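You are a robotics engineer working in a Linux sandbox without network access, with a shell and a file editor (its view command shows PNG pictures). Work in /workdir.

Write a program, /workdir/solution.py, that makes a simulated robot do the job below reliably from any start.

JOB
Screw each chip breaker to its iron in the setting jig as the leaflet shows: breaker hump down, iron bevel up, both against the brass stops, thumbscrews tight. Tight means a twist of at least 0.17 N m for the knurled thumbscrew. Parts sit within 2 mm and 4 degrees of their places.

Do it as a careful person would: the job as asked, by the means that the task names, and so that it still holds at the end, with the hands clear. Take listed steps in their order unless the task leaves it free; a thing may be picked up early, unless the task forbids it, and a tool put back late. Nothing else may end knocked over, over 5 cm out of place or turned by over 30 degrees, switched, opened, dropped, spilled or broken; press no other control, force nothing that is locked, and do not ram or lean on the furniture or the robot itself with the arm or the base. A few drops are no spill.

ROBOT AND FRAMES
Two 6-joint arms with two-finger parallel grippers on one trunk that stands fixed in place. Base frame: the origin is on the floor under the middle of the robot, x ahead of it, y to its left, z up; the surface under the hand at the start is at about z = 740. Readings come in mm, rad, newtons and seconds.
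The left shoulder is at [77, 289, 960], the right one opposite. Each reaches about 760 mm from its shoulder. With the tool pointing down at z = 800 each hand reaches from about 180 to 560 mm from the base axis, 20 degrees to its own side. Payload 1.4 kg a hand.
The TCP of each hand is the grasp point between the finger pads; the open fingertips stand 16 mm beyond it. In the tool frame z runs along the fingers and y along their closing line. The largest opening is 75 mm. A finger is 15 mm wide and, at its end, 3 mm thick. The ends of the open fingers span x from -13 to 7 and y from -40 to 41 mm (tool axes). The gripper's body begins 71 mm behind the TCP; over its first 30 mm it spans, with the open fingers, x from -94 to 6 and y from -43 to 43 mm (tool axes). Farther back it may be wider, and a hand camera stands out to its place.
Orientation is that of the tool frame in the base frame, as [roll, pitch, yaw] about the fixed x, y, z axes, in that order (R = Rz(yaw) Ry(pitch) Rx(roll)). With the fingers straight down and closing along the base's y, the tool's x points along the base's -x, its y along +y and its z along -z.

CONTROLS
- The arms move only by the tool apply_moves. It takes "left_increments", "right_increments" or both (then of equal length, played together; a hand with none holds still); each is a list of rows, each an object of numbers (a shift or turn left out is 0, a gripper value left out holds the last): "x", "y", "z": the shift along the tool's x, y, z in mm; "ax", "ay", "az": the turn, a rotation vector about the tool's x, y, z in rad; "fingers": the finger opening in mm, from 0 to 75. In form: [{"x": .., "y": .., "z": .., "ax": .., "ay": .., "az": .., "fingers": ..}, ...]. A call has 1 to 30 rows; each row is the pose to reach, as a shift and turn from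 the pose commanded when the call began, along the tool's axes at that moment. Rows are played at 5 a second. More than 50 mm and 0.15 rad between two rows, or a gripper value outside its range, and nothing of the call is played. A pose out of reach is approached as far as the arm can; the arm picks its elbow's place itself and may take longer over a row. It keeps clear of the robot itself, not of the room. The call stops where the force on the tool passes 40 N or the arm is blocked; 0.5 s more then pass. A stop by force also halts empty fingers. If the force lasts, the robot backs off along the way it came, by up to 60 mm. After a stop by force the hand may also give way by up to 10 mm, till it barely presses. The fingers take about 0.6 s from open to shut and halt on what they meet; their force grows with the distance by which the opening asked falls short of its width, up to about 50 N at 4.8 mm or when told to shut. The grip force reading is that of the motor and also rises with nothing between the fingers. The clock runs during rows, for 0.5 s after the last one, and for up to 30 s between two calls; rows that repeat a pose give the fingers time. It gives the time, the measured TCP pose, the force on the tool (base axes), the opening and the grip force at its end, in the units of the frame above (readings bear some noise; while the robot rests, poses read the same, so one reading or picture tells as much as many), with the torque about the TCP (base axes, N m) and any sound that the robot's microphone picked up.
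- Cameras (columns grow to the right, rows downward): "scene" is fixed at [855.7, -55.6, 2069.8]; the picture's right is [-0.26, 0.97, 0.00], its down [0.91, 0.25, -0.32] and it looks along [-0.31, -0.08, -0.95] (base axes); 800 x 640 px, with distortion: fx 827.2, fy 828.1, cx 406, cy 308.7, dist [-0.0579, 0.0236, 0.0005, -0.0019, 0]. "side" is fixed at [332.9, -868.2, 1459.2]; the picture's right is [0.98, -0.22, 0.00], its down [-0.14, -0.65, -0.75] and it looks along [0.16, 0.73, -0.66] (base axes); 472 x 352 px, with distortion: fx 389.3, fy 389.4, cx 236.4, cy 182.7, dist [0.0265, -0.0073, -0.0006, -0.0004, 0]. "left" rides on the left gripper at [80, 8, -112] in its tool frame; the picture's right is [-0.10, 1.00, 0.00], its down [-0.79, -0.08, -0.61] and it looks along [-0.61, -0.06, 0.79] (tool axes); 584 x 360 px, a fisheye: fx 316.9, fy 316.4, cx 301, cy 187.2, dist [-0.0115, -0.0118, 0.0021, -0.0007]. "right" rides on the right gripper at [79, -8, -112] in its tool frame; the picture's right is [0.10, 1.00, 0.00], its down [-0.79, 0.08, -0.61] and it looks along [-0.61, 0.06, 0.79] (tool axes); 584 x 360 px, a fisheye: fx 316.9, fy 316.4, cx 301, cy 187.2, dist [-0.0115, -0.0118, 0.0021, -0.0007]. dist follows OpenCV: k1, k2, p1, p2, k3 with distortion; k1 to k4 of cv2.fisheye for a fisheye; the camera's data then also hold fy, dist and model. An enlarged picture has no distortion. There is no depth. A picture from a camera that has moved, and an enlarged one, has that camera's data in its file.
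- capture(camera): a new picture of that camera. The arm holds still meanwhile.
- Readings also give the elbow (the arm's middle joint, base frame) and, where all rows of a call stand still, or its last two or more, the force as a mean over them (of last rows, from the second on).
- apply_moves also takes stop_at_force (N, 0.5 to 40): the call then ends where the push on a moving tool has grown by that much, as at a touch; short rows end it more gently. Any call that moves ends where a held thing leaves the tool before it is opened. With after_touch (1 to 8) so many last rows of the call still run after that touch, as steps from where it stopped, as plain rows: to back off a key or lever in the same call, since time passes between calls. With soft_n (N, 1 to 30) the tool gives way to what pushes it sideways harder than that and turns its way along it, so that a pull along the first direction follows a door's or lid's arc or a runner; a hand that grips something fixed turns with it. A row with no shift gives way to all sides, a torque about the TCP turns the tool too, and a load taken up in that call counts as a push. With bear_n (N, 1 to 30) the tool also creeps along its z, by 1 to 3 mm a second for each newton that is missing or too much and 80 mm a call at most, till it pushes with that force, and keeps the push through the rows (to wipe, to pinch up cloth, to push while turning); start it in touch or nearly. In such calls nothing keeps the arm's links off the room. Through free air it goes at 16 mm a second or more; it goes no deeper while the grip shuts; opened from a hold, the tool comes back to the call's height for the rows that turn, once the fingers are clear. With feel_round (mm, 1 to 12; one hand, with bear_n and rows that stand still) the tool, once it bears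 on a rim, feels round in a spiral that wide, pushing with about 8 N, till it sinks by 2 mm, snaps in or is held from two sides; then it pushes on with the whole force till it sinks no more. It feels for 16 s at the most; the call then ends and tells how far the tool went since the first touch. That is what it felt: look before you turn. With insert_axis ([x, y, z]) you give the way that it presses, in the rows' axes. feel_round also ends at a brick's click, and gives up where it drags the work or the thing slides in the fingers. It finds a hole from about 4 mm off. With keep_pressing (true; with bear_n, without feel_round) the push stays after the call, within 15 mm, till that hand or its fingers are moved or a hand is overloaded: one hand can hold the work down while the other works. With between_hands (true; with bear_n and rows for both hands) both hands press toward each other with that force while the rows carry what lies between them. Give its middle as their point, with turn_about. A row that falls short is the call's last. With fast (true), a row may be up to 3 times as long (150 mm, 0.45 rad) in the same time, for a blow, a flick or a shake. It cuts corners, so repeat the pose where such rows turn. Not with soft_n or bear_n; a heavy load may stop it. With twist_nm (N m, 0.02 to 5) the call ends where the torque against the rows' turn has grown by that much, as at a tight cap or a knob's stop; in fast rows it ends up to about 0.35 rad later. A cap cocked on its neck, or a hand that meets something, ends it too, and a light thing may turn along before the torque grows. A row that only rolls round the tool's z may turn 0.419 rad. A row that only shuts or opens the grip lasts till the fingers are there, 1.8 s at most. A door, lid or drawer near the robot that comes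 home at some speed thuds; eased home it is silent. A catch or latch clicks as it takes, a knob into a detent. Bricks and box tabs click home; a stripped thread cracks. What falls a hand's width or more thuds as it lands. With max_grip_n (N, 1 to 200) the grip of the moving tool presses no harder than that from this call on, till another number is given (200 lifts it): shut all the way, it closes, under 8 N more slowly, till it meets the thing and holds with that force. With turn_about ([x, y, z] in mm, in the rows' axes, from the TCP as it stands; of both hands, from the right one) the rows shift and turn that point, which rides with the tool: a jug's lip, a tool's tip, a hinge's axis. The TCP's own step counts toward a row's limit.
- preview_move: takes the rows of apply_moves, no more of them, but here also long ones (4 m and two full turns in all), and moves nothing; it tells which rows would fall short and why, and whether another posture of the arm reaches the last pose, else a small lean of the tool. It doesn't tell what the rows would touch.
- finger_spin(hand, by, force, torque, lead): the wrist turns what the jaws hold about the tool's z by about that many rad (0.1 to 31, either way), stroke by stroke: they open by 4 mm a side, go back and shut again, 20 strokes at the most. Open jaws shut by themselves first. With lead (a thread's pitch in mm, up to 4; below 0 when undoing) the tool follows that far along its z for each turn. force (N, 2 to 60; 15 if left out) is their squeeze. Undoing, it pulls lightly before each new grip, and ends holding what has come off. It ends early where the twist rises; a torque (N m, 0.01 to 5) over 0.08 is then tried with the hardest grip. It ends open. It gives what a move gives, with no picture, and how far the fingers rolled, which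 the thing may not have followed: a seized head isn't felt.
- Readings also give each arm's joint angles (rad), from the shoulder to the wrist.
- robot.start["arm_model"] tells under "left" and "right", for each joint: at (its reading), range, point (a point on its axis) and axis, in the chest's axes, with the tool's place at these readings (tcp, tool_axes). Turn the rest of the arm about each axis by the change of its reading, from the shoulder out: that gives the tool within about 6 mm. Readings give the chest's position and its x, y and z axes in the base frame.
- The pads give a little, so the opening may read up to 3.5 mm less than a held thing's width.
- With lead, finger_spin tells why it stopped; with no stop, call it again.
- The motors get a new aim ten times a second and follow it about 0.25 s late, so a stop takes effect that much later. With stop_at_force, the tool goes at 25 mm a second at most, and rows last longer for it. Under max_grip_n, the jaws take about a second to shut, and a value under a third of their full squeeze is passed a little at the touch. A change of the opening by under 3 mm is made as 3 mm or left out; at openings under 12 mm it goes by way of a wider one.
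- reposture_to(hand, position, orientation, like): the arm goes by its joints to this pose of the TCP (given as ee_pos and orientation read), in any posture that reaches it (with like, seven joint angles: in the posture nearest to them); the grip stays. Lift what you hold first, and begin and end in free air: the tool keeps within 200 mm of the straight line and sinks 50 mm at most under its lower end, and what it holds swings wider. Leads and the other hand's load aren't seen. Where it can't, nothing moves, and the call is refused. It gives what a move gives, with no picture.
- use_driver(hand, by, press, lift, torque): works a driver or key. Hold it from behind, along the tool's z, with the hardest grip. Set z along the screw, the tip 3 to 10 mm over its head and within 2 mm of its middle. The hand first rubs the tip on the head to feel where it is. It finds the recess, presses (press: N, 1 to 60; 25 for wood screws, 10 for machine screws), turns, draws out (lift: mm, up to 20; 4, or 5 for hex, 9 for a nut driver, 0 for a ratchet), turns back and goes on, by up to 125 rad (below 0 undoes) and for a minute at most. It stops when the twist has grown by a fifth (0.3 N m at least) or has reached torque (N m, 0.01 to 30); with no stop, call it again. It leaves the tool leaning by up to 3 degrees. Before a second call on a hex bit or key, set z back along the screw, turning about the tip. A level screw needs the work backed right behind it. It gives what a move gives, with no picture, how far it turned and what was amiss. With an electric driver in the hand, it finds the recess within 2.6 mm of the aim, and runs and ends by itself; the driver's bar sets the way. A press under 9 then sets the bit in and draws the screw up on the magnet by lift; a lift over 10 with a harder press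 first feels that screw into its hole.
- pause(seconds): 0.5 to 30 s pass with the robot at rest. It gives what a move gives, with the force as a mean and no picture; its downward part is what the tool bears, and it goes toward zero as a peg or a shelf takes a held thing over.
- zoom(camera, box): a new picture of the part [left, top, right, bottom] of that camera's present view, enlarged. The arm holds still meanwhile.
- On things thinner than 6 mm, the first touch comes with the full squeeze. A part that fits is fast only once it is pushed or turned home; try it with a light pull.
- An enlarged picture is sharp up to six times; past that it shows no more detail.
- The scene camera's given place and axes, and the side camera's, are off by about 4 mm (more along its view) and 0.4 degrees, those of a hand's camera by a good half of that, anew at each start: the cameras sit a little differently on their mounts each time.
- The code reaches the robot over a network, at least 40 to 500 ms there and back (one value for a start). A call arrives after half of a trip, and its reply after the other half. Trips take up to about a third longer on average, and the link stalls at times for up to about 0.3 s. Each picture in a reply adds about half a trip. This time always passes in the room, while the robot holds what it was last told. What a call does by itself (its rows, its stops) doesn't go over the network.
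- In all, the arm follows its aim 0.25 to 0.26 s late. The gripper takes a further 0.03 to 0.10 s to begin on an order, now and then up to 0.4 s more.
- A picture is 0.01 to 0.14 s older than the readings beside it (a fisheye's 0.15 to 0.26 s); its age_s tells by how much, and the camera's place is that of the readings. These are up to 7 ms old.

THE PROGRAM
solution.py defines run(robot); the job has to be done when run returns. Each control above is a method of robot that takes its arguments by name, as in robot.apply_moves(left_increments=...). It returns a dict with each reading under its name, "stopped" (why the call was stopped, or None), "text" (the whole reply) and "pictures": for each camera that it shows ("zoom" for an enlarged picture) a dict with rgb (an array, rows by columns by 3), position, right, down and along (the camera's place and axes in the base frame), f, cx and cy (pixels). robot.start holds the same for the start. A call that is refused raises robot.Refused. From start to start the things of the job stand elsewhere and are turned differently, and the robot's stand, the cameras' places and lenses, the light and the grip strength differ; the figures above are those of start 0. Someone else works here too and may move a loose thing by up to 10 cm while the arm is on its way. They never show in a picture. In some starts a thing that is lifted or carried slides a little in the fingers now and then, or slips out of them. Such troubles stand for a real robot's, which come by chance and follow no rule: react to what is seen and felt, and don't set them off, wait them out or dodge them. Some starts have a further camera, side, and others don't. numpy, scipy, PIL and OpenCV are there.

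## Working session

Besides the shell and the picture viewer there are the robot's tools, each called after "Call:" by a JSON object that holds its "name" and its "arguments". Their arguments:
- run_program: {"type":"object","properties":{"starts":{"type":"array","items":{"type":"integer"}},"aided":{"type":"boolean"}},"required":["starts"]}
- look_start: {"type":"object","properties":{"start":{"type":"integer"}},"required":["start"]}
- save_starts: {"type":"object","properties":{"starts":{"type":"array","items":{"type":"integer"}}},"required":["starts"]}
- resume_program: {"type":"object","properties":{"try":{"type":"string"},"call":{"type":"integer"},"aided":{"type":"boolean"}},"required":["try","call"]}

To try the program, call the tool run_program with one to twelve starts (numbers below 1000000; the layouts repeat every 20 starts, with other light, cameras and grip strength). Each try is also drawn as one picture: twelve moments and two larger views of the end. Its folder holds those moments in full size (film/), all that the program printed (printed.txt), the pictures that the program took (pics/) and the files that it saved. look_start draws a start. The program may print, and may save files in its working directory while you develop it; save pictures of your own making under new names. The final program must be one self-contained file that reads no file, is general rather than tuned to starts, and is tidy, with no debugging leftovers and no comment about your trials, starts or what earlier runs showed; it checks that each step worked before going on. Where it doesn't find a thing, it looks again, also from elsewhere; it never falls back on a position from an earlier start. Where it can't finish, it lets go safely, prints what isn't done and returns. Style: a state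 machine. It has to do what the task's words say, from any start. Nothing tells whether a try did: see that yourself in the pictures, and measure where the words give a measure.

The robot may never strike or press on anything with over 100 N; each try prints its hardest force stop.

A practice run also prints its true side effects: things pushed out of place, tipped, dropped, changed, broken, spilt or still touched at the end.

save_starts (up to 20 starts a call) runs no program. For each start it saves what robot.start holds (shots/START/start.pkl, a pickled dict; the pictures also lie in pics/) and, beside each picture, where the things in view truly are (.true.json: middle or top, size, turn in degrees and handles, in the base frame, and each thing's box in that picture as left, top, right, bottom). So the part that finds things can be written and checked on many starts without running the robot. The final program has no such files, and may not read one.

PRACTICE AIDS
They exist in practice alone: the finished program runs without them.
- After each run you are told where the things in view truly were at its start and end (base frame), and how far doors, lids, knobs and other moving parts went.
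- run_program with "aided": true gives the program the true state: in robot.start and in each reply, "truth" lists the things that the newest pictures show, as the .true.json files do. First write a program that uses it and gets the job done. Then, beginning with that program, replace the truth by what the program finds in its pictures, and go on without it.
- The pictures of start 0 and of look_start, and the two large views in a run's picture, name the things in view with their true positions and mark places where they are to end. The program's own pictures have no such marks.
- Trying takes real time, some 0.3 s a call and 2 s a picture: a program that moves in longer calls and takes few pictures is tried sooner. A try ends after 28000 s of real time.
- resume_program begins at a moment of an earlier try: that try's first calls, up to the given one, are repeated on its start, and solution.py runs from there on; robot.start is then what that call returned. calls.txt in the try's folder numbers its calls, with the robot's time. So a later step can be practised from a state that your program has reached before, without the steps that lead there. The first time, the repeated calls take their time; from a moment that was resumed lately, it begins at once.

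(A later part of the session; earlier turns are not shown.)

Call:
{"name": "run_program", "arguments": {"starts": [104,102,105,106,108,109,110,111,113,114,116,119], "aided": true}}

```text
start 104: the program crashed; ended at 10 s after 4 calls; force stops 0; side effects: none; picture: runs/034_start104/film.png
truly, at the start (base frame, mm): narrow chip breaker middle [560.0, 60.0, 756.0], turned -90.0 degrees; narrow plane iron middle [650.0, -450.0, 757.0], turned -90.0 degrees; medium chip breaker middle [650.0, 60.0, 756.0], turned -90.0 degrees; medium plane iron middle [472.0, -454.0, 757.0], turned -90.0 degrees; wide chip breaker middle [470.0, 60.0, 756.0], turned -90.0 degrees; wide plane iron middle [560.0, -450.0, 757.0], turned -90.0 degrees; knurled thumbscrew middle [381.0, -144.0, 748.0], turned -125.0 degrees; knurled thumbscrew middle [367.0, -233.0, 749.0], turned 56.0 degrees; knurled thumbscrew middle [383.0, -362.0, 749.0], turned 35.0 degrees; plane frog middle [445.0, 332.0, 752.0], turned -90.0 degrees; plane knob middle [560.0, 270.0, 774.0], turned -90.0 degrees; plane handle middle [560.0, 356.0, 805.0], turned -90.0 degrees; knurled handle bolt middle [660.0, 265.0, 812.0], turned -90.0 degrees; steel knob ring middle [435.0, 460.0, 744.0], turned -90.0 degrees
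truly, at the end (base frame, mm): narrow chip breaker middle [560.0, 60.0, 756.0], turned -90.0 degrees; narrow plane iron middle [650.0, -450.0, 757.0], turned -90.0 degrees; medium chip breaker middle [650.0, 60.0, 756.0], turned -90.0 degrees; medium plane iron middle [472.0, -454.0, 757.0], turned -90.0 degrees; wide chip breaker middle [470.0, 60.0, 756.0], turned -90.0 degrees; wide plane iron middle [560.0, -450.0, 757.0], turned -90.0 degrees; knurled thumbscrew middle [381.0, -144.0, 748.0], turned -125.0 degrees; knurled thumbscrew middle [367.0, -233.0, 749.0], turned 56.0 degrees; knurled thumbscrew middle [383.0, -362.0, 749.0], turned 35.0 degrees; steel knob ring middle [435.0, 460.0, 744.0], turned -90.0 degrees; plane frog middle [445.0, 332.0, 752.0], turned -90.0 degrees; plane handle middle [560.0, 356.0, 805.0], turned -90.0 degrees; grey plane body middle [560.0, 590.0, 776.0], turned -90.0 degrees; plane knob middle [560.0, 270.0, 774.0], turned -90.0 degrees
Traceback (most recent call last):
  File "solution.py", line 3, in run
    def run(robot): main(robot)
                    ~~~~^^^^^^^
  File "/workdir/dev/harness.py", line 83, in main
    try: job.run()
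         ~~~~~~~^^
  File "/tmp/_sol97701.py", line 1530, in run
    state = state()
  File "/workdir/dev/harness.py", line 77, in g
    try: return f(self)
                ~^^^^^^
  File "/tmp/_sol97701.py", line 1544, in get_bearings
    bench.notice(bench.overview(), bench.things)
    ~~~~~~~~~~~~^^^^^^^^^^^^^^^^^^^^^^^^^^^^^^^^
  File "/tmp/_sol97701.py", line 1401, in notice
    sighting = self.sighting(thing, view, near)
  File "/tmp/_sol97701.py", line 1393, in sighting
    best = thing.sighting(self.enlarged(view, place[:3, 3], 30), ground, place, holes)
  File "/workdir/dev/harness.py", line 45, in g
    r=f(self,*a,**k); after(self,r,*a,**k); return r
                      ~~~~~^^^^^^^^^^^^^^^
TypeError: main.<locals>.aft_sight() takes from 4 to 5 positional arguments but 6 were given

start 102: the program crashed; ended at 13 s after 4 calls; force stops 0; side effects: none; picture: runs/034_start102/film.png
truly, at the start (base frame, mm): narrow chip breaker middle [460.0, 160.0, 756.0], turned -90.0 degrees; narrow plane iron middle [550.0, -350.0, 757.0], turned -90.0 degrees; medium chip breaker middle [550.0, 160.0, 756.0], turned -90.0 degrees; medium plane iron middle [370.0, -350.0, 757.0], turned -90.0 degrees; wide chip breaker middle [370.0, 160.0, 756.0], turned -90.0 degrees; wide plane iron middle [460.0, -350.0, 757.0], turned -90.0 degrees; knurled thumbscrew middle [337.0, -16.0, 748.0], turned -133.0 degrees; knurled thumbscrew middle [326.0, -213.0, 749.0], turned -148.0 degrees; knurled thumbscrew middle [283.0, -197.0, 749.0], turned 3.0 degrees; plane knob middle [460.0, 370.0, 774.0], turned -90.0 degrees; knurled handle bolt middle [560.0, 365.0, 812.0], turned -90.0 degrees; plane frog middle [345.0, 432.0, 752.0], turned -90.0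 degrees; plane handle middle [460.0, 456.0, 805.0], turned -90.0 degrees
truly, at the end (base frame, mm): narrow chip breaker middle [460.0, 160.0, 756.0], turned -90.0 degrees; narrow plane iron middle [550.0, -350.0, 757.0], turned -90.0 degrees; medium chip breaker middle [550.0, 160.0, 756.0], turned -90.0 degrees; medium plane iron middle [370.0, -350.0, 757.0], turned -90.0 degrees; wide chip breaker middle [370.0, 160.0, 756.0], turned -90.0 degrees; wide plane iron middle [460.0, -350.0, 757.0], turned -90.0 degrees; knurled thumbscrew middle [337.0, -16.0, 748.0], turned -133.0 degrees; knurled thumbscrew middle [326.0, -213.0, 749.0], turned -148.0 degrees; knurled thumbscrew middle [283.0, -197.0, 749.0], turned 3.0 degrees; plane frog middle [345.0, 432.0, 752.0], turned -90.0 degrees; steel knob ring middle [335.0, 560.0, 744.0], turned -90.0 degrees; plane handle middle [460.0, 456.0, 805.0], turned -90.0 degrees; plane knob middle [460.0, 370.0, 774.0], turned -90.0 degrees; knurled handle bolt middle [560.0, 365.0, 812.0], turned -90.0 degrees; grey plane body middle [460.0, 690.0, 776.0], turned -90.0 degrees; end rail middle [530.0, -695.0, 749.0], turned 1.0 degrees
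Traceback (most recent call last):
  File "solution.py", line 3, in run
    def run(robot): main(robot)
                    ~~~~^^^^^^^
  File "/workdir/dev/harness.py", line 83, in main
    try: job.run()
         ~~~~~~~^^
  File "/tmp/_sol97701.py", line 1530, in run
    state = state()
  File "/workdir/dev/harness.py", line 77, in g
    try: return f(self)
                ~^^^^^^
  File "/tmp/_sol97701.py", line 1544, in get_bearings
    bench.notice(bench.overview(), bench.things)
    ~~~~~~~~~~~~^^^^^^^^^^^^^^^^^^^^^^^^^^^^^^^^
  File "/tmp/_sol97701.py", line 1401, in notice
    sighting = self.sighting(thing, view, near)
  File "/tmp/_sol97701.py", line 1393, in sighting
    best = thing.sighting(self.enlarged(view, place[:3, 3], 30), ground, place, holes)
  File "/workdir/dev/harness.py", line 45, in g
    r=f(self,*a,**k); after(self,r,*a,**k); return r
                      ~~~~~^^^^^^^^^^^^^^^
TypeError: main.<locals>.aft_sight() takes from 4 to 5 positional arguments but 6 were given

start 105: the program crashed; ended at 11 s after 4 calls; force stops 0; side effects: none; picture: runs/034_start105/film.png
truly, at the start (base frame, mm): narrow chip breaker middle [410.0, 110.0, 756.0], turned -90.0 degrees; narrow plane iron middle [500.0, -400.0, 757.0], turned -90.0 degrees; medium chip breaker middle [500.0, 110.0, 756.0], turned -90.0 degrees; medium plane iron middle [320.0, -400.0, 757.0], turned -90.0 degrees; wide chip breaker middle [320.0, 110.0, 756.0], turned -90.0 degrees; wide plane iron middle [410.0, -400.0, 757.0], turned -90.0 degrees; knurled thumbscrew middle [299.0, 7.0, 748.0], turned 52.0 degrees; knurled thumbscrew middle [231.0, -62.0, 748.0], turned 91.0 degrees; knurled thumbscrew middle [255.0, -187.0, 756.0], turned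 -90.0 degrees; knurled handle bolt middle [510.0, 315.0, 812.0], turned -90.0 degrees; plane knob middle [410.0, 320.0, 774.0], turned -90.0 degrees; plane handle middle [410.0, 406.0, 805.0], turned -90.0 degrees; plane frog middle [295.0, 382.0, 752.0], turned -90.0 degrees; chip breaker leaflet middle [655.0, -219.0, 873.0], turned -92.0 degrees; steel knob ring middle [285.0, 510.0, 744.0], turned -90.0 degrees
truly, at the end (base frame, mm): narrow chip breaker middle [410.0, 110.0, 756.0], turned -90.0 degrees; narrow plane iron middle [500.0, -400.0, 757.0], turned -90.0 degrees; medium chip breaker middle [500.0, 110.0, 756.0], turned -90.0 degrees; medium plane iron middle [320.0, -400.0, 757.0], turned -90.0 degrees; wide chip breaker middle [320.0, 110.0, 756.0], turned -90.0 degrees; wide plane iron middle [410.0, -400.0, 757.0], turned -90.0 degrees; knurled thumbscrew middle [299.0, 7.0, 748.0], turned 52.0 degrees; knurled thumbscrew middle [231.0, -62.0, 748.0], turned 91.0 degrees; knurled thumbscrew middle [255.0, -187.0, 756.0], turned -90.0 degrees; plane frog middle [295.0, 382.0, 752.0], turned -90.0 degrees; steel knob ring middle [285.0, 510.0, 744.0], turned -90.0 degrees; plane handle middle [410.0, 406.0, 805.0], turned -90.0 degrees; plane knob middle [410.0, 320.0, 774.0], turned -90.0 degrees; knurled handle bolt middle [510.0, 315.0, 812.0], turned -90.0 degrees; grey plane body middle [410.0, 640.0, 776.0], turned -90.0 degrees; end rail middle [480.0, -745.0, 749.0], turned 1.0 degrees
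Traceback (most recent call last):
  File "solution.py", line 3, in run
    def run(robot): main(robot)
                    ~~~~^^^^^^^
  File "/workdir/dev/harness.py", line 83, in main
    try: job.run()
         ~~~~~~~^^
  File "/tmp/_sol97701.py", line 1530, in run
    state = state()
  File "/workdir/dev/harness.py", line 77, in g
    try: return f(self)
                ~^^^^^^
  File "/tmp/_sol97701.py", line 1544, in get_bearings
    bench.notice(bench.overview(), bench.things)
    ~~~~~~~~~~~~^^^^^^^^^^^^^^^^^^^^^^^^^^^^^^^^
  File "/tmp/_sol97701.py", line 1401, in notice
    sighting = self.sighting(thing, view, near)
  File "/tmp/_sol97701.py", line 1393, in sighting
    best = thing.sighting(self.enlarged(view, place[:3, 3], 30), ground, place, holes)
  File "/workdir/dev/harness.py", line 45, in g
    r=f(self,*a,**k); after(self,r,*a,**k); return r
                      ~~~~~^^^^^^^^^^^^^^^
TypeError: main.<locals>.aft_sight() takes from 4 to 5 positional arguments but 6 were given

start 106: the program crashed; ended at 11 s after 4 calls; force stops 0; side effects: none; picture: runs/034_start106/film.png
truly, at the start (base frame, mm): narrow chip breaker middle [460.0, 110.0, 756.0], turned -90.0 degrees; narrow plane iron middle [550.0, -400.0, 757.0], turned -90.0 degrees; medium chip breaker middle [550.0, 110.0, 756.0], turned -90.0 degrees; medium plane iron middle [370.0, -400.0, 757.0], turned -90.0 degrees; wide chip breaker middle [370.0, 110.0, 756.0], turned -90.0 degrees; wide plane iron middle [452.0, -399.0, 757.0], turned -94.0 degrees; knurled thumbscrew middle [262.0, 1.0, 749.0], turned -50.0 degrees; knurled thumbscrew middle [305.0, -135.0, 756.0], turned -90.0 degrees; knurled thumbscrew middle [303.0, -242.0, 749.0], turned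 -147.0 degrees; plane knob middle [460.0, 320.0, 774.0], turned -90.0 degrees; plane frog middle [345.0, 382.0, 752.0], turned -90.0 degrees; knurled handle bolt middle [560.0, 315.0, 812.0], turned -90.0 degrees; plane handle middle [460.0, 406.0, 805.0], turned -90.0 degrees; steel knob ring middle [335.0, 510.0, 744.0], turned -90.0 degrees
truly, at the end (base frame, mm): narrow chip breaker middle [460.0, 110.0, 756.0], turned -90.0 degrees; narrow plane iron middle [550.0, -400.0, 757.0], turned -90.0 degrees; medium chip breaker middle [550.0, 110.0, 756.0], turned -90.0 degrees; medium plane iron middle [370.0, -400.0, 757.0], turned -90.0 degrees; wide chip breaker middle [370.0, 110.0, 756.0], turned -90.0 degrees; wide plane iron middle [452.0, -399.0, 757.0], turned -94.0 degrees; knurled thumbscrew middle [262.0, 1.0, 749.0], turned -50.0 degrees; knurled thumbscrew middle [305.0, -135.0, 756.0], turned -90.0 degrees; knurled thumbscrew middle [303.0, -242.0, 749.0], turned -147.0 degrees; plane frog middle [345.0, 382.0, 752.0], turned -90.0 degrees; steel knob ring middle [335.0, 510.0, 744.0], turned -90.0 degrees; plane handle middle [460.0, 406.0, 805.0], turned -90.0 degrees; plane knob middle [460.0, 320.0, 774.0], turned -90.0 degrees; grey plane body middle [460.0, 640.0, 776.0], turned -90.0 degrees; knurled handle bolt middle [560.0, 315.0, 812.0], turned -90.0 degrees
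Traceback (most recent call last):
  File "solution.py", line 3, in run
    def run(robot): main(robot)
                    ~~~~^^^^^^^
  File "/workdir/dev/harness.py", line 83, in main
    try: job.run()
         ~~~~~~~^^
  File "/tmp/_sol97701.py", line 1530, in run
    state = state()
  File "/workdir/dev/harness.py", line 77, in g
    try: return f(self)
                ~^^^^^^
  File "/tmp/_sol97701.py", line 1544, in get_bearings
    bench.notice(bench.overview(), bench.things)
    ~~~~~~~~~~~~^^^^^^^^^^^^^^^^^^^^^^^^^^^^^^^^
  File "/tmp/_sol97701.py", line 1401, in notice
    sighting = self.sighting(thing, view, near)
  File "/tmp/_sol97701.py", line 1393, in sighting
    best = thing.sighting(self.enlarged(view, place[:3, 3], 30), ground, place, holes)
  File "/workdir/dev/harness.py", line 45, in g
    r=f(self,*a,**k); after(self,r,*a,**k); return r
                      ~~~~~^^^^^^^^^^^^^^^
TypeError: main.<locals>.aft_sight() takes from 4 to 5 positional arguments but 6 were given

start 108: the program crashed; ended at 11 s after 4 calls; force stops 0; side effects: none; picture: runs/034_start108/film.png
truly, at the start (base frame, mm): narrow chip breaker middle [410.0, 110.0, 756.0], turned -90.0 degrees; narrow plane iron middle [500.0, -400.0, 757.0], turned -90.0 degrees; medium chip breaker middle [500.0, 110.0, 756.0], turned -90.0 degrees; medium plane iron middle [320.0, -400.0, 757.0], turned -90.0 degrees; wide chip breaker middle [320.0, 110.0, 756.0], turned -90.0 degrees; wide plane iron middle [410.0, -400.0, 757.0], turned -90.0 degrees; knurled thumbscrew middle [256.0, 24.0, 749.0], turned -70.0 degrees; knurled thumbscrew middle [291.0, -138.0, 749.0], turned 66.0 degrees; knurled thumbscrew middle [287.0, -218.0, 749.0], turned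 103.0 degrees; plane knob middle [410.0, 320.0, 774.0], turned -90.0 degrees; knurled handle bolt middle [510.0, 315.0, 812.0], turned -90.0 degrees; plane frog middle [295.0, 382.0, 752.0], turned -90.0 degrees; plane handle middle [410.0, 406.0, 805.0], turned -90.0 degrees
truly, at the end (base frame, mm): narrow chip breaker middle [410.0, 110.0, 756.0], turned -90.0 degrees; narrow plane iron middle [500.0, -400.0, 757.0], turned -90.0 degrees; medium chip breaker middle [500.0, 110.0, 756.0], turned -90.0 degrees; medium plane iron middle [320.0, -400.0, 757.0], turned -90.0 degrees; wide chip breaker middle [320.0, 110.0, 756.0], turned -90.0 degrees; wide plane iron middle [410.0, -400.0, 757.0], turned -90.0 degrees; knurled thumbscrew middle [256.0, 24.0, 749.0], turned -70.0 degrees; knurled thumbscrew middle [291.0, -138.0, 749.0], turned 66.0 degrees; knurled thumbscrew middle [287.0, -218.0, 749.0], turned 103.0 degrees; plane frog middle [295.0, 382.0, 752.0], turned -90.0 degrees; steel knob ring middle [285.0, 510.0, 744.0], turned -90.0 degrees; plane handle middle [410.0, 406.0, 805.0], turned -90.0 degrees; plane knob middle [410.0, 320.0, 774.0], turned -90.0 degrees; knurled handle bolt middle [510.0, 315.0, 812.0], turned -90.0 degrees; grey plane body middle [410.0, 640.0, 776.0], turned -90.0 degrees; end rail middle [480.0, -745.0, 749.0], turned 1.0 degrees
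Traceback (most recent call last):
  File "solution.py", line 3, in run
    def run(robot): main(robot)
                    ~~~~^^^^^^^
  File "/workdir/dev/harness.py", line 83, in main
    try: job.run()
         ~~~~~~~^^
  File "/tmp/_sol97701.py", line 1530, in run
    state = state()
  File "/workdir/dev/harness.py", line 77, in g
    try: return f(self)
                ~^^^^^^
  File "/tmp/_sol97701.py", line 1544, in get_bearings
    bench.notice(bench.overview(), bench.things)
    ~~~~~~~~~~~~^^^^^^^^^^^^^^^^^^^^^^^^^^^^^^^^
  File "/tmp/_sol97701.py", line 1401, in notice
    sighting = self.sighting(thing, view, near)
  File "/tmp/_sol97701.py", line 1393, in sighting
    best = thing.sighting(self.enlarged(view, place[:3, 3], 30), ground, place, holes)
  File "/workdir/dev/harness.py", line 45, in g
    r=f(self,*a,**k); after(self,r,*a,**k); return r
                      ~~~~~^^^^^^^^^^^^^^^
TypeError: main.<locals>.aft_sight() takes from 4 to 5 positional arguments but 6 were given

start 109: the program crashed; ended at 11 s after 4 calls; force stops 0; side effects: none; picture: runs/034_start109/film.png
truly, at the start (base frame, mm): narrow chip breaker middle [410.0, 160.0, 756.0], turned -90.0 degrees; narrow plane iron middle [500.0, -350.0, 757.0], turned -90.0 degrees; medium chip breaker middle [500.0, 160.0, 756.0], turned -90.0 degrees; medium plane iron middle [320.0, -350.0, 757.0], turned -90.0 degrees; wide chip breaker middle [320.0, 160.0, 756.0], turned -90.0 degrees; wide plane iron middle [410.0, -350.0, 757.0], turned -90.0 degrees; knurled thumbscrew middle [245.0, 91.0, 749.0], turned 84.0 degrees; knurled thumbscrew middle [290.0, -76.0, 751.0], turned -85.0 degrees; knurled thumbscrew middle [275.0, -226.0, 749.0], turned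 16.0 degrees; plane knob middle [410.0, 370.0, 774.0], turned -90.0 degrees; knurled handle bolt middle [510.0, 365.0, 812.0], turned -90.0 degrees; plane frog middle [295.0, 432.0, 752.0], turned -90.0 degrees; plane handle middle [410.0, 456.0, 805.0], turned -90.0 degrees; chip breaker leaflet middle [680.0, -44.0, 873.0], turned -91.0 degrees
truly, at the end (base frame, mm): narrow chip breaker middle [410.0, 160.0, 756.0], turned -90.0 degrees; narrow plane iron middle [500.0, -350.0, 757.0], turned -90.0 degrees; medium chip breaker middle [500.0, 160.0, 756.0], turned -90.0 degrees; medium plane iron middle [320.0, -350.0, 757.0], turned -90.0 degrees; wide chip breaker middle [320.0, 160.0, 756.0], turned -90.0 degrees; wide plane iron middle [410.0, -350.0, 757.0], turned -90.0 degrees; knurled thumbscrew middle [245.0, 91.0, 749.0], turned 84.0 degrees; knurled thumbscrew middle [290.0, -76.0, 751.0], turned -85.0 degrees; knurled thumbscrew middle [275.0, -226.0, 749.0], turned 16.0 degrees; plane frog middle [295.0, 432.0, 752.0], turned -90.0 degrees; plane handle middle [410.0, 456.0, 805.0], turned -90.0 degrees; steel knob ring middle [285.0, 560.0, 744.0], turned -90.0 degrees; plane knob middle [410.0, 370.0, 774.0], turned -90.0 degrees; knurled handle bolt middle [510.0, 365.0, 812.0], turned -90.0 degrees; grey plane body middle [410.0, 690.0, 776.0], turned -90.0 degrees; end rail middle [480.0, -695.0, 749.0], turned 1.0 degrees
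Traceback (most recent call last):
  File "solution.py", line 3, in run
    def run(robot): main(robot)
                    ~~~~^^^^^^^
  File "/workdir/dev/harness.py", line 83, in main
    try: job.run()
         ~~~~~~~^^
  File "/tmp/_sol97701.py", line 1530, in run
    state = state()
  File "/workdir/dev/harness.py", line 77, in g
    try: return f(self)
                ~^^^^^^
  File "/tmp/_sol97701.py", line 1544, in get_bearings
    bench.notice(bench.overview(), bench.things)
    ~~~~~~~~~~~~^^^^^^^^^^^^^^^^^^^^^^^^^^^^^^^^
  File "/tmp/_sol97701.py", line 1401, in notice
    sighting = self.sighting(thing, view, near)
  File "/tmp/_sol97701.py", line 1393, in sighting
    best = thing.sighting(self.enlarged(view, place[:3, 3], 30), ground, place, holes)
  File "/workdir/dev/harness.py", line 45, in g
    r=f(self,*a,**k); after(self,r,*a,**k); return r
                      ~~~~~^^^^^^^^^^^^^^^
TypeError: main.<locals>.aft_sight() takes from 4 to 5 positional arguments but 6 were given

start 110: the program crashed; ended at 11 s after 4 calls; force stops 0; side effects: none; picture: runs/034_start110/film.png
truly, at the start (base frame, mm): narrow chip breaker middle [510.0, 60.0, 756.0], turned -90.0 degrees; narrow plane iron middle [600.0, -450.0, 757.0], turned -90.0 degrees; medium chip breaker middle [600.0, 60.0, 756.0], turned -90.0 degrees; medium plane iron middle [433.0, -439.0, 757.0], turned -92.0 degrees; wide chip breaker middle [420.0, 60.0, 756.0], turned -90.0 degrees; wide plane iron middle [510.0, -450.0, 757.0], turned -90.0 degrees; knurled thumbscrew middle [377.0, -67.0, 749.0], turned 137.0 degrees; knurled thumbscrew middle [385.0, -157.0, 749.0], turned 71.0 degrees; knurled thumbscrew middle [390.0, -233.0, 751.0], turned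 -99.0 degrees; plane knob middle [510.0, 270.0, 774.0], turned -90.0 degrees; plane frog middle [395.0, 332.0, 752.0], turned -90.0 degrees; knurled handle bolt middle [610.0, 265.0, 812.0], turned -90.0 degrees; plane handle middle [510.0, 356.0, 805.0], turned -90.0 degrees; steel knob ring middle [385.0, 460.0, 744.0], turned -90.0 degrees
truly, at the end (base frame, mm): narrow chip breaker middle [510.0, 60.0, 756.0], turned -90.0 degrees; narrow plane iron middle [600.0, -450.0, 757.0], turned -90.0 degrees; medium chip breaker middle [600.0, 60.0, 756.0], turned -90.0 degrees; medium plane iron middle [433.0, -439.0, 757.0], turned -92.0 degrees; wide chip breaker middle [420.0, 60.0, 756.0], turned -90.0 degrees; wide plane iron middle [510.0, -450.0, 757.0], turned -90.0 degrees; knurled thumbscrew middle [377.0, -67.0, 749.0], turned 137.0 degrees; knurled thumbscrew middle [385.0, -157.0, 749.0], turned 71.0 degrees; knurled thumbscrew middle [390.0, -233.0, 751.0], turned -99.0 degrees; steel knob ring middle [385.0, 460.0, 744.0], turned -90.0 degrees; plane frog middle [395.0, 332.0, 752.0], turned -90.0 degrees; plane handle middle [510.0, 356.0, 805.0], turned -90.0 degrees; grey plane body middle [510.0, 590.0, 776.0], turned -90.0 degrees; plane knob middle [510.0, 270.0, 774.0], turned -90.0 degrees
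Traceback (most recent call last):
  File "solution.py", line 3, in run
    def run(robot): main(robot)
                    ~~~~^^^^^^^
  File "/workdir/dev/harness.py", line 83, in main
    try: job.run()
         ~~~~~~~^^
  File "/tmp/_sol97701.py", line 1530, in run
    state = state()
  File "/workdir/dev/harness.py", line 77, in g
    try: return f(self)
                ~^^^^^^
  File "/tmp/_sol97701.py", line 1544, in get_bearings
    bench.notice(bench.overview(), bench.things)
    ~~~~~~~~~~~~^^^^^^^^^^^^^^^^^^^^^^^^^^^^^^^^
  File "/tmp/_sol97701.py", line 1401, in notice
    sighting = self.sighting(thing, view, near)
  File "/tmp/_sol97701.py", line 1393, in sighting
    best = thing.sighting(self.enlarged(view, place[:3, 3], 30), ground, place, holes)
  File "/workdir/dev/harness.py", line 45, in g
    r=f(self,*a,**k); after(self,r,*a,**k); return r
                      ~~~~~^^^^^^^^^^^^^^^
TypeError: main.<locals>.aft_sight() takes from 4 to 5 positional arguments but 6 were given

start 111: the program crashed; ended at 12 s after 4 calls; force stops 0; side effects: none; picture: runs/034_start111/film.png
truly, at the start (base frame, mm): narrow chip breaker middle [460.0, 110.0, 756.0], turned -90.0 degrees; narrow plane iron middle [550.0, -400.0, 757.0], turned -90.0 degrees; medium chip breaker middle [550.0, 110.0, 756.0], turned -90.0 degrees; medium plane iron middle [367.0, -384.0, 757.0], turned -90.0 degrees; wide chip breaker middle [370.0, 110.0, 756.0], turned -90.0 degrees; wide plane iron middle [469.0, -400.0, 757.0], turned -93.0 degrees; knurled thumbscrew middle [313.0, -26.0, 749.0], turned -101.0 degrees; knurled thumbscrew middle [347.0, -156.0, 748.0], turned -21.0 degrees; knurled thumbscrew middle [282.0, -246.0, 749.0],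 turned 78.0 degrees; plane knob middle [460.0, 320.0, 774.0], turned -90.0 degrees; plane frog middle [345.0, 382.0, 752.0], turned -90.0 degrees; knurled handle bolt middle [560.0, 315.0, 812.0], turned -90.0 degrees; plane handle middle [460.0, 406.0, 805.0], turned -90.0 degrees; steel knob ring middle [335.0, 510.0, 744.0], turned -90.0 degrees
truly, at the end (base frame, mm): narrow chip breaker middle [460.0, 110.0, 756.0], turned -90.0 degrees; narrow plane iron middle [550.0, -400.0, 757.0], turned -90.0 degrees; medium chip breaker middle [550.0, 110.0, 756.0], turned -90.0 degrees; medium plane iron middle [367.0, -384.0, 757.0], turned -90.0 degrees; wide chip breaker middle [370.0, 110.0, 756.0], turned -90.0 degrees; wide plane iron middle [469.0, -400.0, 757.0], turned -93.0 degrees; knurled thumbscrew middle [313.0, -26.0, 749.0], turned -101.0 degrees; knurled thumbscrew middle [347.0, -156.0, 748.0], turned -21.0 degrees; knurled thumbscrew middle [282.0, -246.0, 749.0], turned 78.0 degrees; plane frog middle [345.0, 382.0, 752.0], turned -90.0 degrees; steel knob ring middle [335.0, 510.0, 744.0], turned -90.0 degrees; plane handle middle [460.0, 406.0, 805.0], turned -90.0 degrees; plane knob middle [460.0, 320.0, 774.0], turned -90.0 degrees; grey plane body middle [460.0, 640.0, 776.0], turned -90.0 degrees; knurled handle bolt middle [560.0, 315.0, 812.0], turned -90.0 degrees
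Traceback (most recent call last):
  File "solution.py", line 3, in run
    def run(robot): main(robot)
                    ~~~~^^^^^^^
  File "/workdir/dev/harness.py", line 83, in main
    try: job.run()
         ~~~~~~~^^
  File "/tmp/_sol97701.py", line 1530, in run
    state = state()
  File "/workdir/dev/harness.py", line 77, in g
    try: return f(self)
                ~^^^^^^
  File "/tmp/_sol97701.py", line 1544, in get_bearings
    bench.notice(bench.overview(), bench.things)
    ~~~~~~~~~~~~^^^^^^^^^^^^^^^^^^^^^^^^^^^^^^^^
  File "/tmp/_sol97701.py", line 1401, in notice
    sighting = self.sighting(thing, view, near)
  File "/tmp/_sol97701.py", line 1393, in sighting
    best = thing.sighting(self.enlarged(view, place[:3, 3], 30), ground, place, holes)
  File "/workdir/dev/harness.py", line 45, in g
    r=f(self,*a,**k); after(self,r,*a,**k); return r
                      ~~~~~^^^^^^^^^^^^^^^
TypeError: main.<locals>.aft_sight() takes from 4 to 5 positional arguments but 6 were given

start 113: the program crashed; ended at 11 s after 4 calls; force stops 0; side effects: none; picture: runs/034_start113/film.png
truly, at the start (base frame, mm): narrow chip breaker middle [460.0, 210.0, 756.0], turned -90.0 degrees; narrow plane iron middle [539.0, -302.0, 757.0], turned -90.0 degrees; medium chip breaker middle [550.0, 210.0, 756.0], turned -90.0 degrees; medium plane iron middle [380.0, -302.0, 757.0], turned -87.0 degrees; wide chip breaker middle [370.0, 210.0, 756.0], turned -90.0 degrees; wide plane iron middle [460.0, -300.0, 757.0], turned -90.0 degrees; knurled thumbscrew middle [299.0, 96.0, 749.0], turned 108.0 degrees; knurled thumbscrew middle [276.0, -60.0, 749.0], turned 127.0 degrees; knurled thumbscrew middle [328.0, -147.0, 749.0], turned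 165.0 degrees; plane knob middle [460.0, 420.0, 774.0], turned -90.0 degrees; plane frog middle [345.0, 482.0, 752.0], turned -90.0 degrees; knurled handle bolt middle [560.0, 415.0, 812.0], turned -90.0 degrees; plane handle middle [460.0, 506.0, 805.0], turned -90.0 degrees; steel knob ring middle [335.0, 610.0, 744.0], turned -90.0 degrees
truly, at the end (base frame, mm): narrow chip breaker middle [460.0, 210.0, 756.0], turned -90.0 degrees; narrow plane iron middle [539.0, -302.0, 757.0], turned -90.0 degrees; medium chip breaker middle [550.0, 210.0, 756.0], turned -90.0 degrees; medium plane iron middle [380.0, -302.0, 757.0], turned -87.0 degrees; wide chip breaker middle [370.0, 210.0, 756.0], turned -90.0 degrees; wide plane iron middle [460.0, -300.0, 757.0], turned -90.0 degrees; knurled thumbscrew middle [299.0, 96.0, 749.0], turned 108.0 degrees; knurled thumbscrew middle [276.0, -60.0, 749.0], turned 127.0 degrees; knurled thumbscrew middle [328.0, -147.0, 749.0], turned 165.0 degrees; plane frog middle [345.0, 482.0, 752.0], turned -90.0 degrees; plane handle middle [460.0, 506.0, 805.0], turned -90.0 degrees; steel knob ring middle [335.0, 610.0, 744.0], turned -90.0 degrees; plane knob middle [460.0, 420.0, 774.0], turned -90.0 degrees; knurled handle bolt middle [560.0, 415.0, 812.0], turned -90.0 degrees; end rail middle [530.0, -645.0, 749.0], turned 1.0 degrees; grey plane body middle [460.0, 740.0, 776.0], turned -90.0 degrees
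Traceback (most recent call last):
  File "solution.py", line 3, in run
    def run(robot): main(robot)
                    ~~~~^^^^^^^
  File "/workdir/dev/harness.py", line 83, in main
    try: job.run()
         ~~~~~~~^^
  File "/tmp/_sol97701.py", line 1530, in run
    state = state()
  File "/workdir/dev/harness.py", line 77, in g
    try: return f(self)
                ~^^^^^^
  File "/tmp/_sol97701.py", line 1544, in get_bearings
    bench.notice(bench.overview(), bench.things)
    ~~~~~~~~~~~~^^^^^^^^^^^^^^^^^^^^^^^^^^^^^^^^
  File "/tmp/_sol97701.py", line 1401, in notice
    sighting = self.sighting(thing, view, near)
  File "/tmp/_sol97701.py", line 1393, in sighting
    best = thing.sighting(self.enlarged(view, place[:3, 3], 30), ground, place, holes)
  File "/workdir/dev/harness.py", line 45, in g
    r=f(self,*a,**k); after(self,r,*a,**k); return r
                      ~~~~~^^^^^^^^^^^^^^^
TypeError: main.<locals>.aft_sight() takes from 4 to 5 positional arguments but 6 were given

start 114: the program crashed; ended at 11 s after 4 calls; force stops 0; side effects: none; picture: runs/034_start114/film.png
truly, at the start (base frame, mm): narrow chip breaker middle [410.0, 210.0, 756.0], turned -90.0 degrees; narrow plane iron middle [480.0, -301.0, 757.0], turned -89.0 degrees; medium chip breaker middle [500.0, 210.0, 756.0], turned -90.0 degrees; medium plane iron middle [320.0, -300.0, 757.0], turned -90.0 degrees; wide chip breaker middle [320.0, 210.0, 756.0], turned -90.0 degrees; wide plane iron middle [400.0, -298.0, 757.0], turned -92.0 degrees; knurled thumbscrew middle [284.0, 78.0, 749.0], turned 70.0 degrees; knurled thumbscrew middle [282.0, 1.0, 749.0], turned -136.0 degrees; knurled thumbscrew middle [265.0, -137.0, 749.0], turned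 -89.0 degrees; plane knob middle [410.0, 420.0, 774.0], turned -90.0 degrees; knurled handle bolt middle [510.0, 415.0, 812.0], turned -90.0 degrees; plane frog middle [295.0, 482.0, 752.0], turned -90.0 degrees; plane handle middle [410.0, 506.0, 805.0], turned -90.0 degrees
truly, at the end (base frame, mm): narrow chip breaker middle [410.0, 210.0, 756.0], turned -90.0 degrees; narrow plane iron middle [480.0, -301.0, 757.0], turned -89.0 degrees; medium chip breaker middle [500.0, 210.0, 756.0], turned -90.0 degrees; medium plane iron middle [320.0, -300.0, 757.0], turned -90.0 degrees; wide chip breaker middle [320.0, 210.0, 756.0], turned -90.0 degrees; wide plane iron middle [400.0, -298.0, 757.0], turned -92.0 degrees; knurled thumbscrew middle [284.0, 78.0, 749.0], turned 70.0 degrees; knurled thumbscrew middle [282.0, 1.0, 749.0], turned -136.0 degrees; knurled thumbscrew middle [265.0, -137.0, 749.0], turned -89.0 degrees; plane frog middle [295.0, 482.0, 752.0], turned -90.0 degrees; plane handle middle [410.0, 506.0, 805.0], turned -90.0 degrees; plane knob middle [410.0, 420.0, 774.0], turned -90.0 degrees; steel knob ring middle [285.0, 610.0, 744.0], turned -90.0 degrees; knurled handle bolt middle [510.0, 415.0, 812.0], turned -90.0 degrees; end rail middle [480.0, -645.0, 749.0], turned 1.0 degrees; grey plane body middle [410.0, 740.0, 776.0], turned -90.0 degrees
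Traceback (most recent call last):
  File "solution.py", line 3, in run
    def run(robot): main(robot)
                    ~~~~^^^^^^^
  File "/workdir/dev/harness.py", line 83, in main
    try: job.run()
         ~~~~~~~^^
  File "/tmp/_sol97701.py", line 1530, in run
    state = state()
  File "/workdir/dev/harness.py", line 77, in g
    try: return f(self)
                ~^^^^^^
  File "/tmp/_sol97701.py", line 1544, in get_bearings
    bench.notice(bench.overview(), bench.things)
    ~~~~~~~~~~~~^^^^^^^^^^^^^^^^^^^^^^^^^^^^^^^^
  File "/tmp/_sol97701.py", line 1401, in notice
    sighting = self.sighting(thing, view, near)
  File "/tmp/_sol97701.py", line 1393, in sighting
    best = thing.sighting(self.enlarged(view, place[:3, 3], 30), ground, place, holes)
  File "/workdir/dev/harness.py", line 45, in g
    r=f(self,*a,**k); after(self,r,*a,**k); return r
                      ~~~~~^^^^^^^^^^^^^^^
TypeError: main.<locals>.aft_sight() takes from 4 to 5 positional arguments but 6 were given

start 116: the program crashed; ended at 11 s after 4 calls; force stops 0; side effects: none; picture: runs/034_start116/film.png
truly, at the start (base frame, mm): narrow chip breaker middle [460.0, 210.0, 756.0], turned -90.0 degrees; narrow plane iron middle [550.0, -300.0, 757.0], turned -90.0 degrees; medium chip breaker middle [550.0, 210.0, 756.0], turned -90.0 degrees; medium plane iron middle [370.0, -300.0, 757.0], turned -90.0 degrees; wide chip breaker middle [370.0, 210.0, 756.0], turned -90.0 degrees; wide plane iron middle [460.0, -300.0, 757.0], turned -90.0 degrees; knurled thumbscrew middle [269.0, 85.0, 749.0], turned -19.0 degrees; knurled thumbscrew middle [305.0, -35.0, 756.0], turned -90.0 degrees; knurled thumbscrew middle [335.0, -95.0, 749.0], turned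 -109.0 degrees; plane knob middle [460.0, 420.0, 774.0], turned -90.0 degrees; knurled handle bolt middle [560.0, 415.0, 812.0], turned -90.0 degrees; plane frog middle [345.0, 482.0, 752.0], turned -90.0 degrees; plane handle middle [460.0, 506.0, 805.0], turned -90.0 degrees
truly, at the end (base frame, mm): narrow chip breaker middle [460.0, 210.0, 756.0], turned -90.0 degrees; narrow plane iron middle [550.0, -300.0, 757.0], turned -90.0 degrees; medium chip breaker middle [550.0, 210.0, 756.0], turned -90.0 degrees; medium plane iron middle [370.0, -300.0, 757.0], turned -90.0 degrees; wide chip breaker middle [370.0, 210.0, 756.0], turned -90.0 degrees; wide plane iron middle [460.0, -300.0, 757.0], turned -90.0 degrees; knurled thumbscrew middle [269.0, 85.0, 749.0], turned -19.0 degrees; knurled thumbscrew middle [305.0, -35.0, 756.0], turned -90.0 degrees; knurled thumbscrew middle [335.0, -95.0, 749.0], turned -109.0 degrees; plane frog middle [345.0, 482.0, 752.0], turned -90.0 degrees; plane handle middle [460.0, 506.0, 805.0], turned -90.0 degrees; steel knob ring middle [335.0, 610.0, 744.0], turned -90.0 degrees; plane knob middle [460.0, 420.0, 774.0], turned -90.0 degrees; knurled handle bolt middle [560.0, 415.0, 812.0], turned -90.0 degrees; end rail middle [530.0, -645.0, 749.0], turned 1.0 degrees; grey plane body middle [460.0, 740.0, 776.0], turned -90.0 degrees
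Traceback (most recent call last):
  File "solution.py", line 3, in run
    def run(robot): main(robot)
                    ~~~~^^^^^^^
  File "/workdir/dev/harness.py", line 83, in main
    try: job.run()
         ~~~~~~~^^
  File "/tmp/_sol97701.py", line 1530, in run
    state = state()
  File "/workdir/dev/harness.py", line 77, in g
    try: return f(self)
                ~^^^^^^
  File "/tmp/_sol97701.py", line 1544, in get_bearings
    bench.notice(bench.overview(), bench.things)
    ~~~~~~~~~~~~^^^^^^^^^^^^^^^^^^^^^^^^^^^^^^^^
  File "/tmp/_sol97701.py", line 1401, in notice
    sighting = self.sighting(thing, view, near)
  File "/tmp/_sol97701.py", line 1393, in sighting
    best = thing.sighting(self.enlarged(view, place[:3, 3], 30), ground, place, holes)
  File "/workdir/dev/harness.py", line 45, in g
    r=f(self,*a,**k); after(self,r,*a,**k); return r
                      ~~~~~^^^^^^^^^^^^^^^
TypeError: main.<locals>.aft_sight() takes from 4 to 5 positional arguments but 6 were given

start 119: the program crashed; ended at 11 s after 4 calls; force stops 0; side effects: none; picture: runs/034_start119/film.png
truly, at the start (base frame, mm): narrow chip breaker middle [460.0, 160.0, 756.0], turned -90.0 degrees; narrow plane iron middle [550.0, -350.0, 757.0], turned -90.0 degrees; medium chip breaker middle [550.0, 160.0, 756.0], turned -90.0 degrees; medium plane iron middle [370.0, -350.0, 757.0], turned -90.0 degrees; wide chip breaker middle [370.0, 160.0, 756.0], turned -90.0 degrees; wide plane iron middle [462.0, -350.0, 757.0], turned -93.0 degrees; knurled thumbscrew middle [298.0, 53.0, 749.0], turned 53.0 degrees; knurled thumbscrew middle [344.0, -76.0, 748.0], turned 75.0 degrees; knurled thumbscrew middle [310.0, -215.0, 749.0], turned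 -66.0 degrees; plane knob middle [460.0, 370.0, 774.0], turned -90.0 degrees; knurled handle bolt middle [560.0, 365.0, 812.0], turned -90.0 degrees; plane frog middle [345.0, 432.0, 752.0], turned -90.0 degrees; plane handle middle [460.0, 456.0, 805.0], turned -90.0 degrees; steel knob ring middle [335.0, 560.0, 744.0], turned -90.0 degrees
truly, at the end (base frame, mm): narrow chip breaker middle [460.0, 160.0, 756.0], turned -90.0 degrees; narrow plane iron middle [550.0, -350.0, 757.0], turned -90.0 degrees; medium chip breaker middle [550.0, 160.0, 756.0], turned -90.0 degrees; medium plane iron middle [370.0, -350.0, 757.0], turned -90.0 degrees; wide chip breaker middle [370.0, 160.0, 756.0], turned -90.0 degrees; wide plane iron middle [462.0, -350.0, 757.0], turned -93.0 degrees; knurled thumbscrew middle [298.0, 53.0, 749.0], turned 53.0 degrees; knurled thumbscrew middle [344.0, -76.0, 748.0], turned 75.0 degrees; knurled thumbscrew middle [310.0, -215.0, 749.0], turned -66.0 degrees; plane frog middle [345.0, 432.0, 752.0], turned -90.0 degrees; steel knob ring middle [335.0, 560.0, 744.0], turned -90.0 degrees; plane handle middle [460.0, 456.0, 805.0], turned -90.0 degrees; plane knob middle [460.0, 370.0, 774.0], turned -90.0 degrees; knurled handle bolt middle [560.0, 365.0, 812.0], turned -90.0 degrees; grey plane body middle [460.0, 690.0, 776.0], turned -90.0 degrees; end rail middle [530.0, -695.0, 749.0], turned 1.0 degrees
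Traceback (most recent call last):
  File "solution.py", line 3, in run
    def run(robot): main(robot)
                    ~~~~^^^^^^^
  File "/workdir/dev/harness.py", line 83, in main
    try: job.run()
         ~~~~~~~^^
  File "/tmp/_sol97701.py", line 1530, in run
    state = state()
  File "/workdir/dev/harness.py", line 77, in g
    try: return f(self)
                ~^^^^^^
  File "/tmp/_sol97701.py", line 1544, in get_bearings
    bench.notice(bench.overview(), bench.things)
    ~~~~~~~~~~~~^^^^^^^^^^^^^^^^^^^^^^^^^^^^^^^^
  File "/tmp/_sol97701.py", line 1401, in notice
    sighting = self.sighting(thing, view, near)
  File "/tmp/_sol97701.py", line 1393, in sighting
    best = thing.sighting(self.enlarged(view, place[:3, 3], 30), ground, place, holes)
  File "/workdir/dev/harness.py", line 45, in g
    r=f(self,*a,**k); after(self,r,*a,**k); return r
                      ~~~~~^^^^^^^^^^^^^^^
TypeError: main.<locals>.aft_sight() takes from 4 to 5 positional arguments but 6 were given
```

```bash
cd /workdir; dev/sm 034
```

```text
034_start102 CRASH Traceback (most recent call last): t=8 learnfail 0
034_start104 CRASH Traceback (most recent call last): t=6 learnfail 0
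034_start105 CRASH Traceback (most recent call last): t=7 learnfail 0
034_start106 CRASH Traceback (most recent call last): t=8 learnfail 0
034_start108 CRASH Traceback (most recent call last): t=8 learnfail 0
034_start109 CRASH Traceback (most recent call last): t=8 learnfail 0
034_start110 CRASH Traceback (most recent call last): t=7 learnfail 0
034_start111 CRASH Traceback (most recent call last): t=8 learnfail 0
034_start113 CRASH Traceback (most recent call last): t=7 learnfail 0
034_start114 CRASH Traceback (most recent call last): t=8 learnfail 0
034_start116 CRASH Traceback (most recent call last): t=7 learnfail 0
034_start119 CRASH Traceback (most recent call last): t=8 learnfail 0
```

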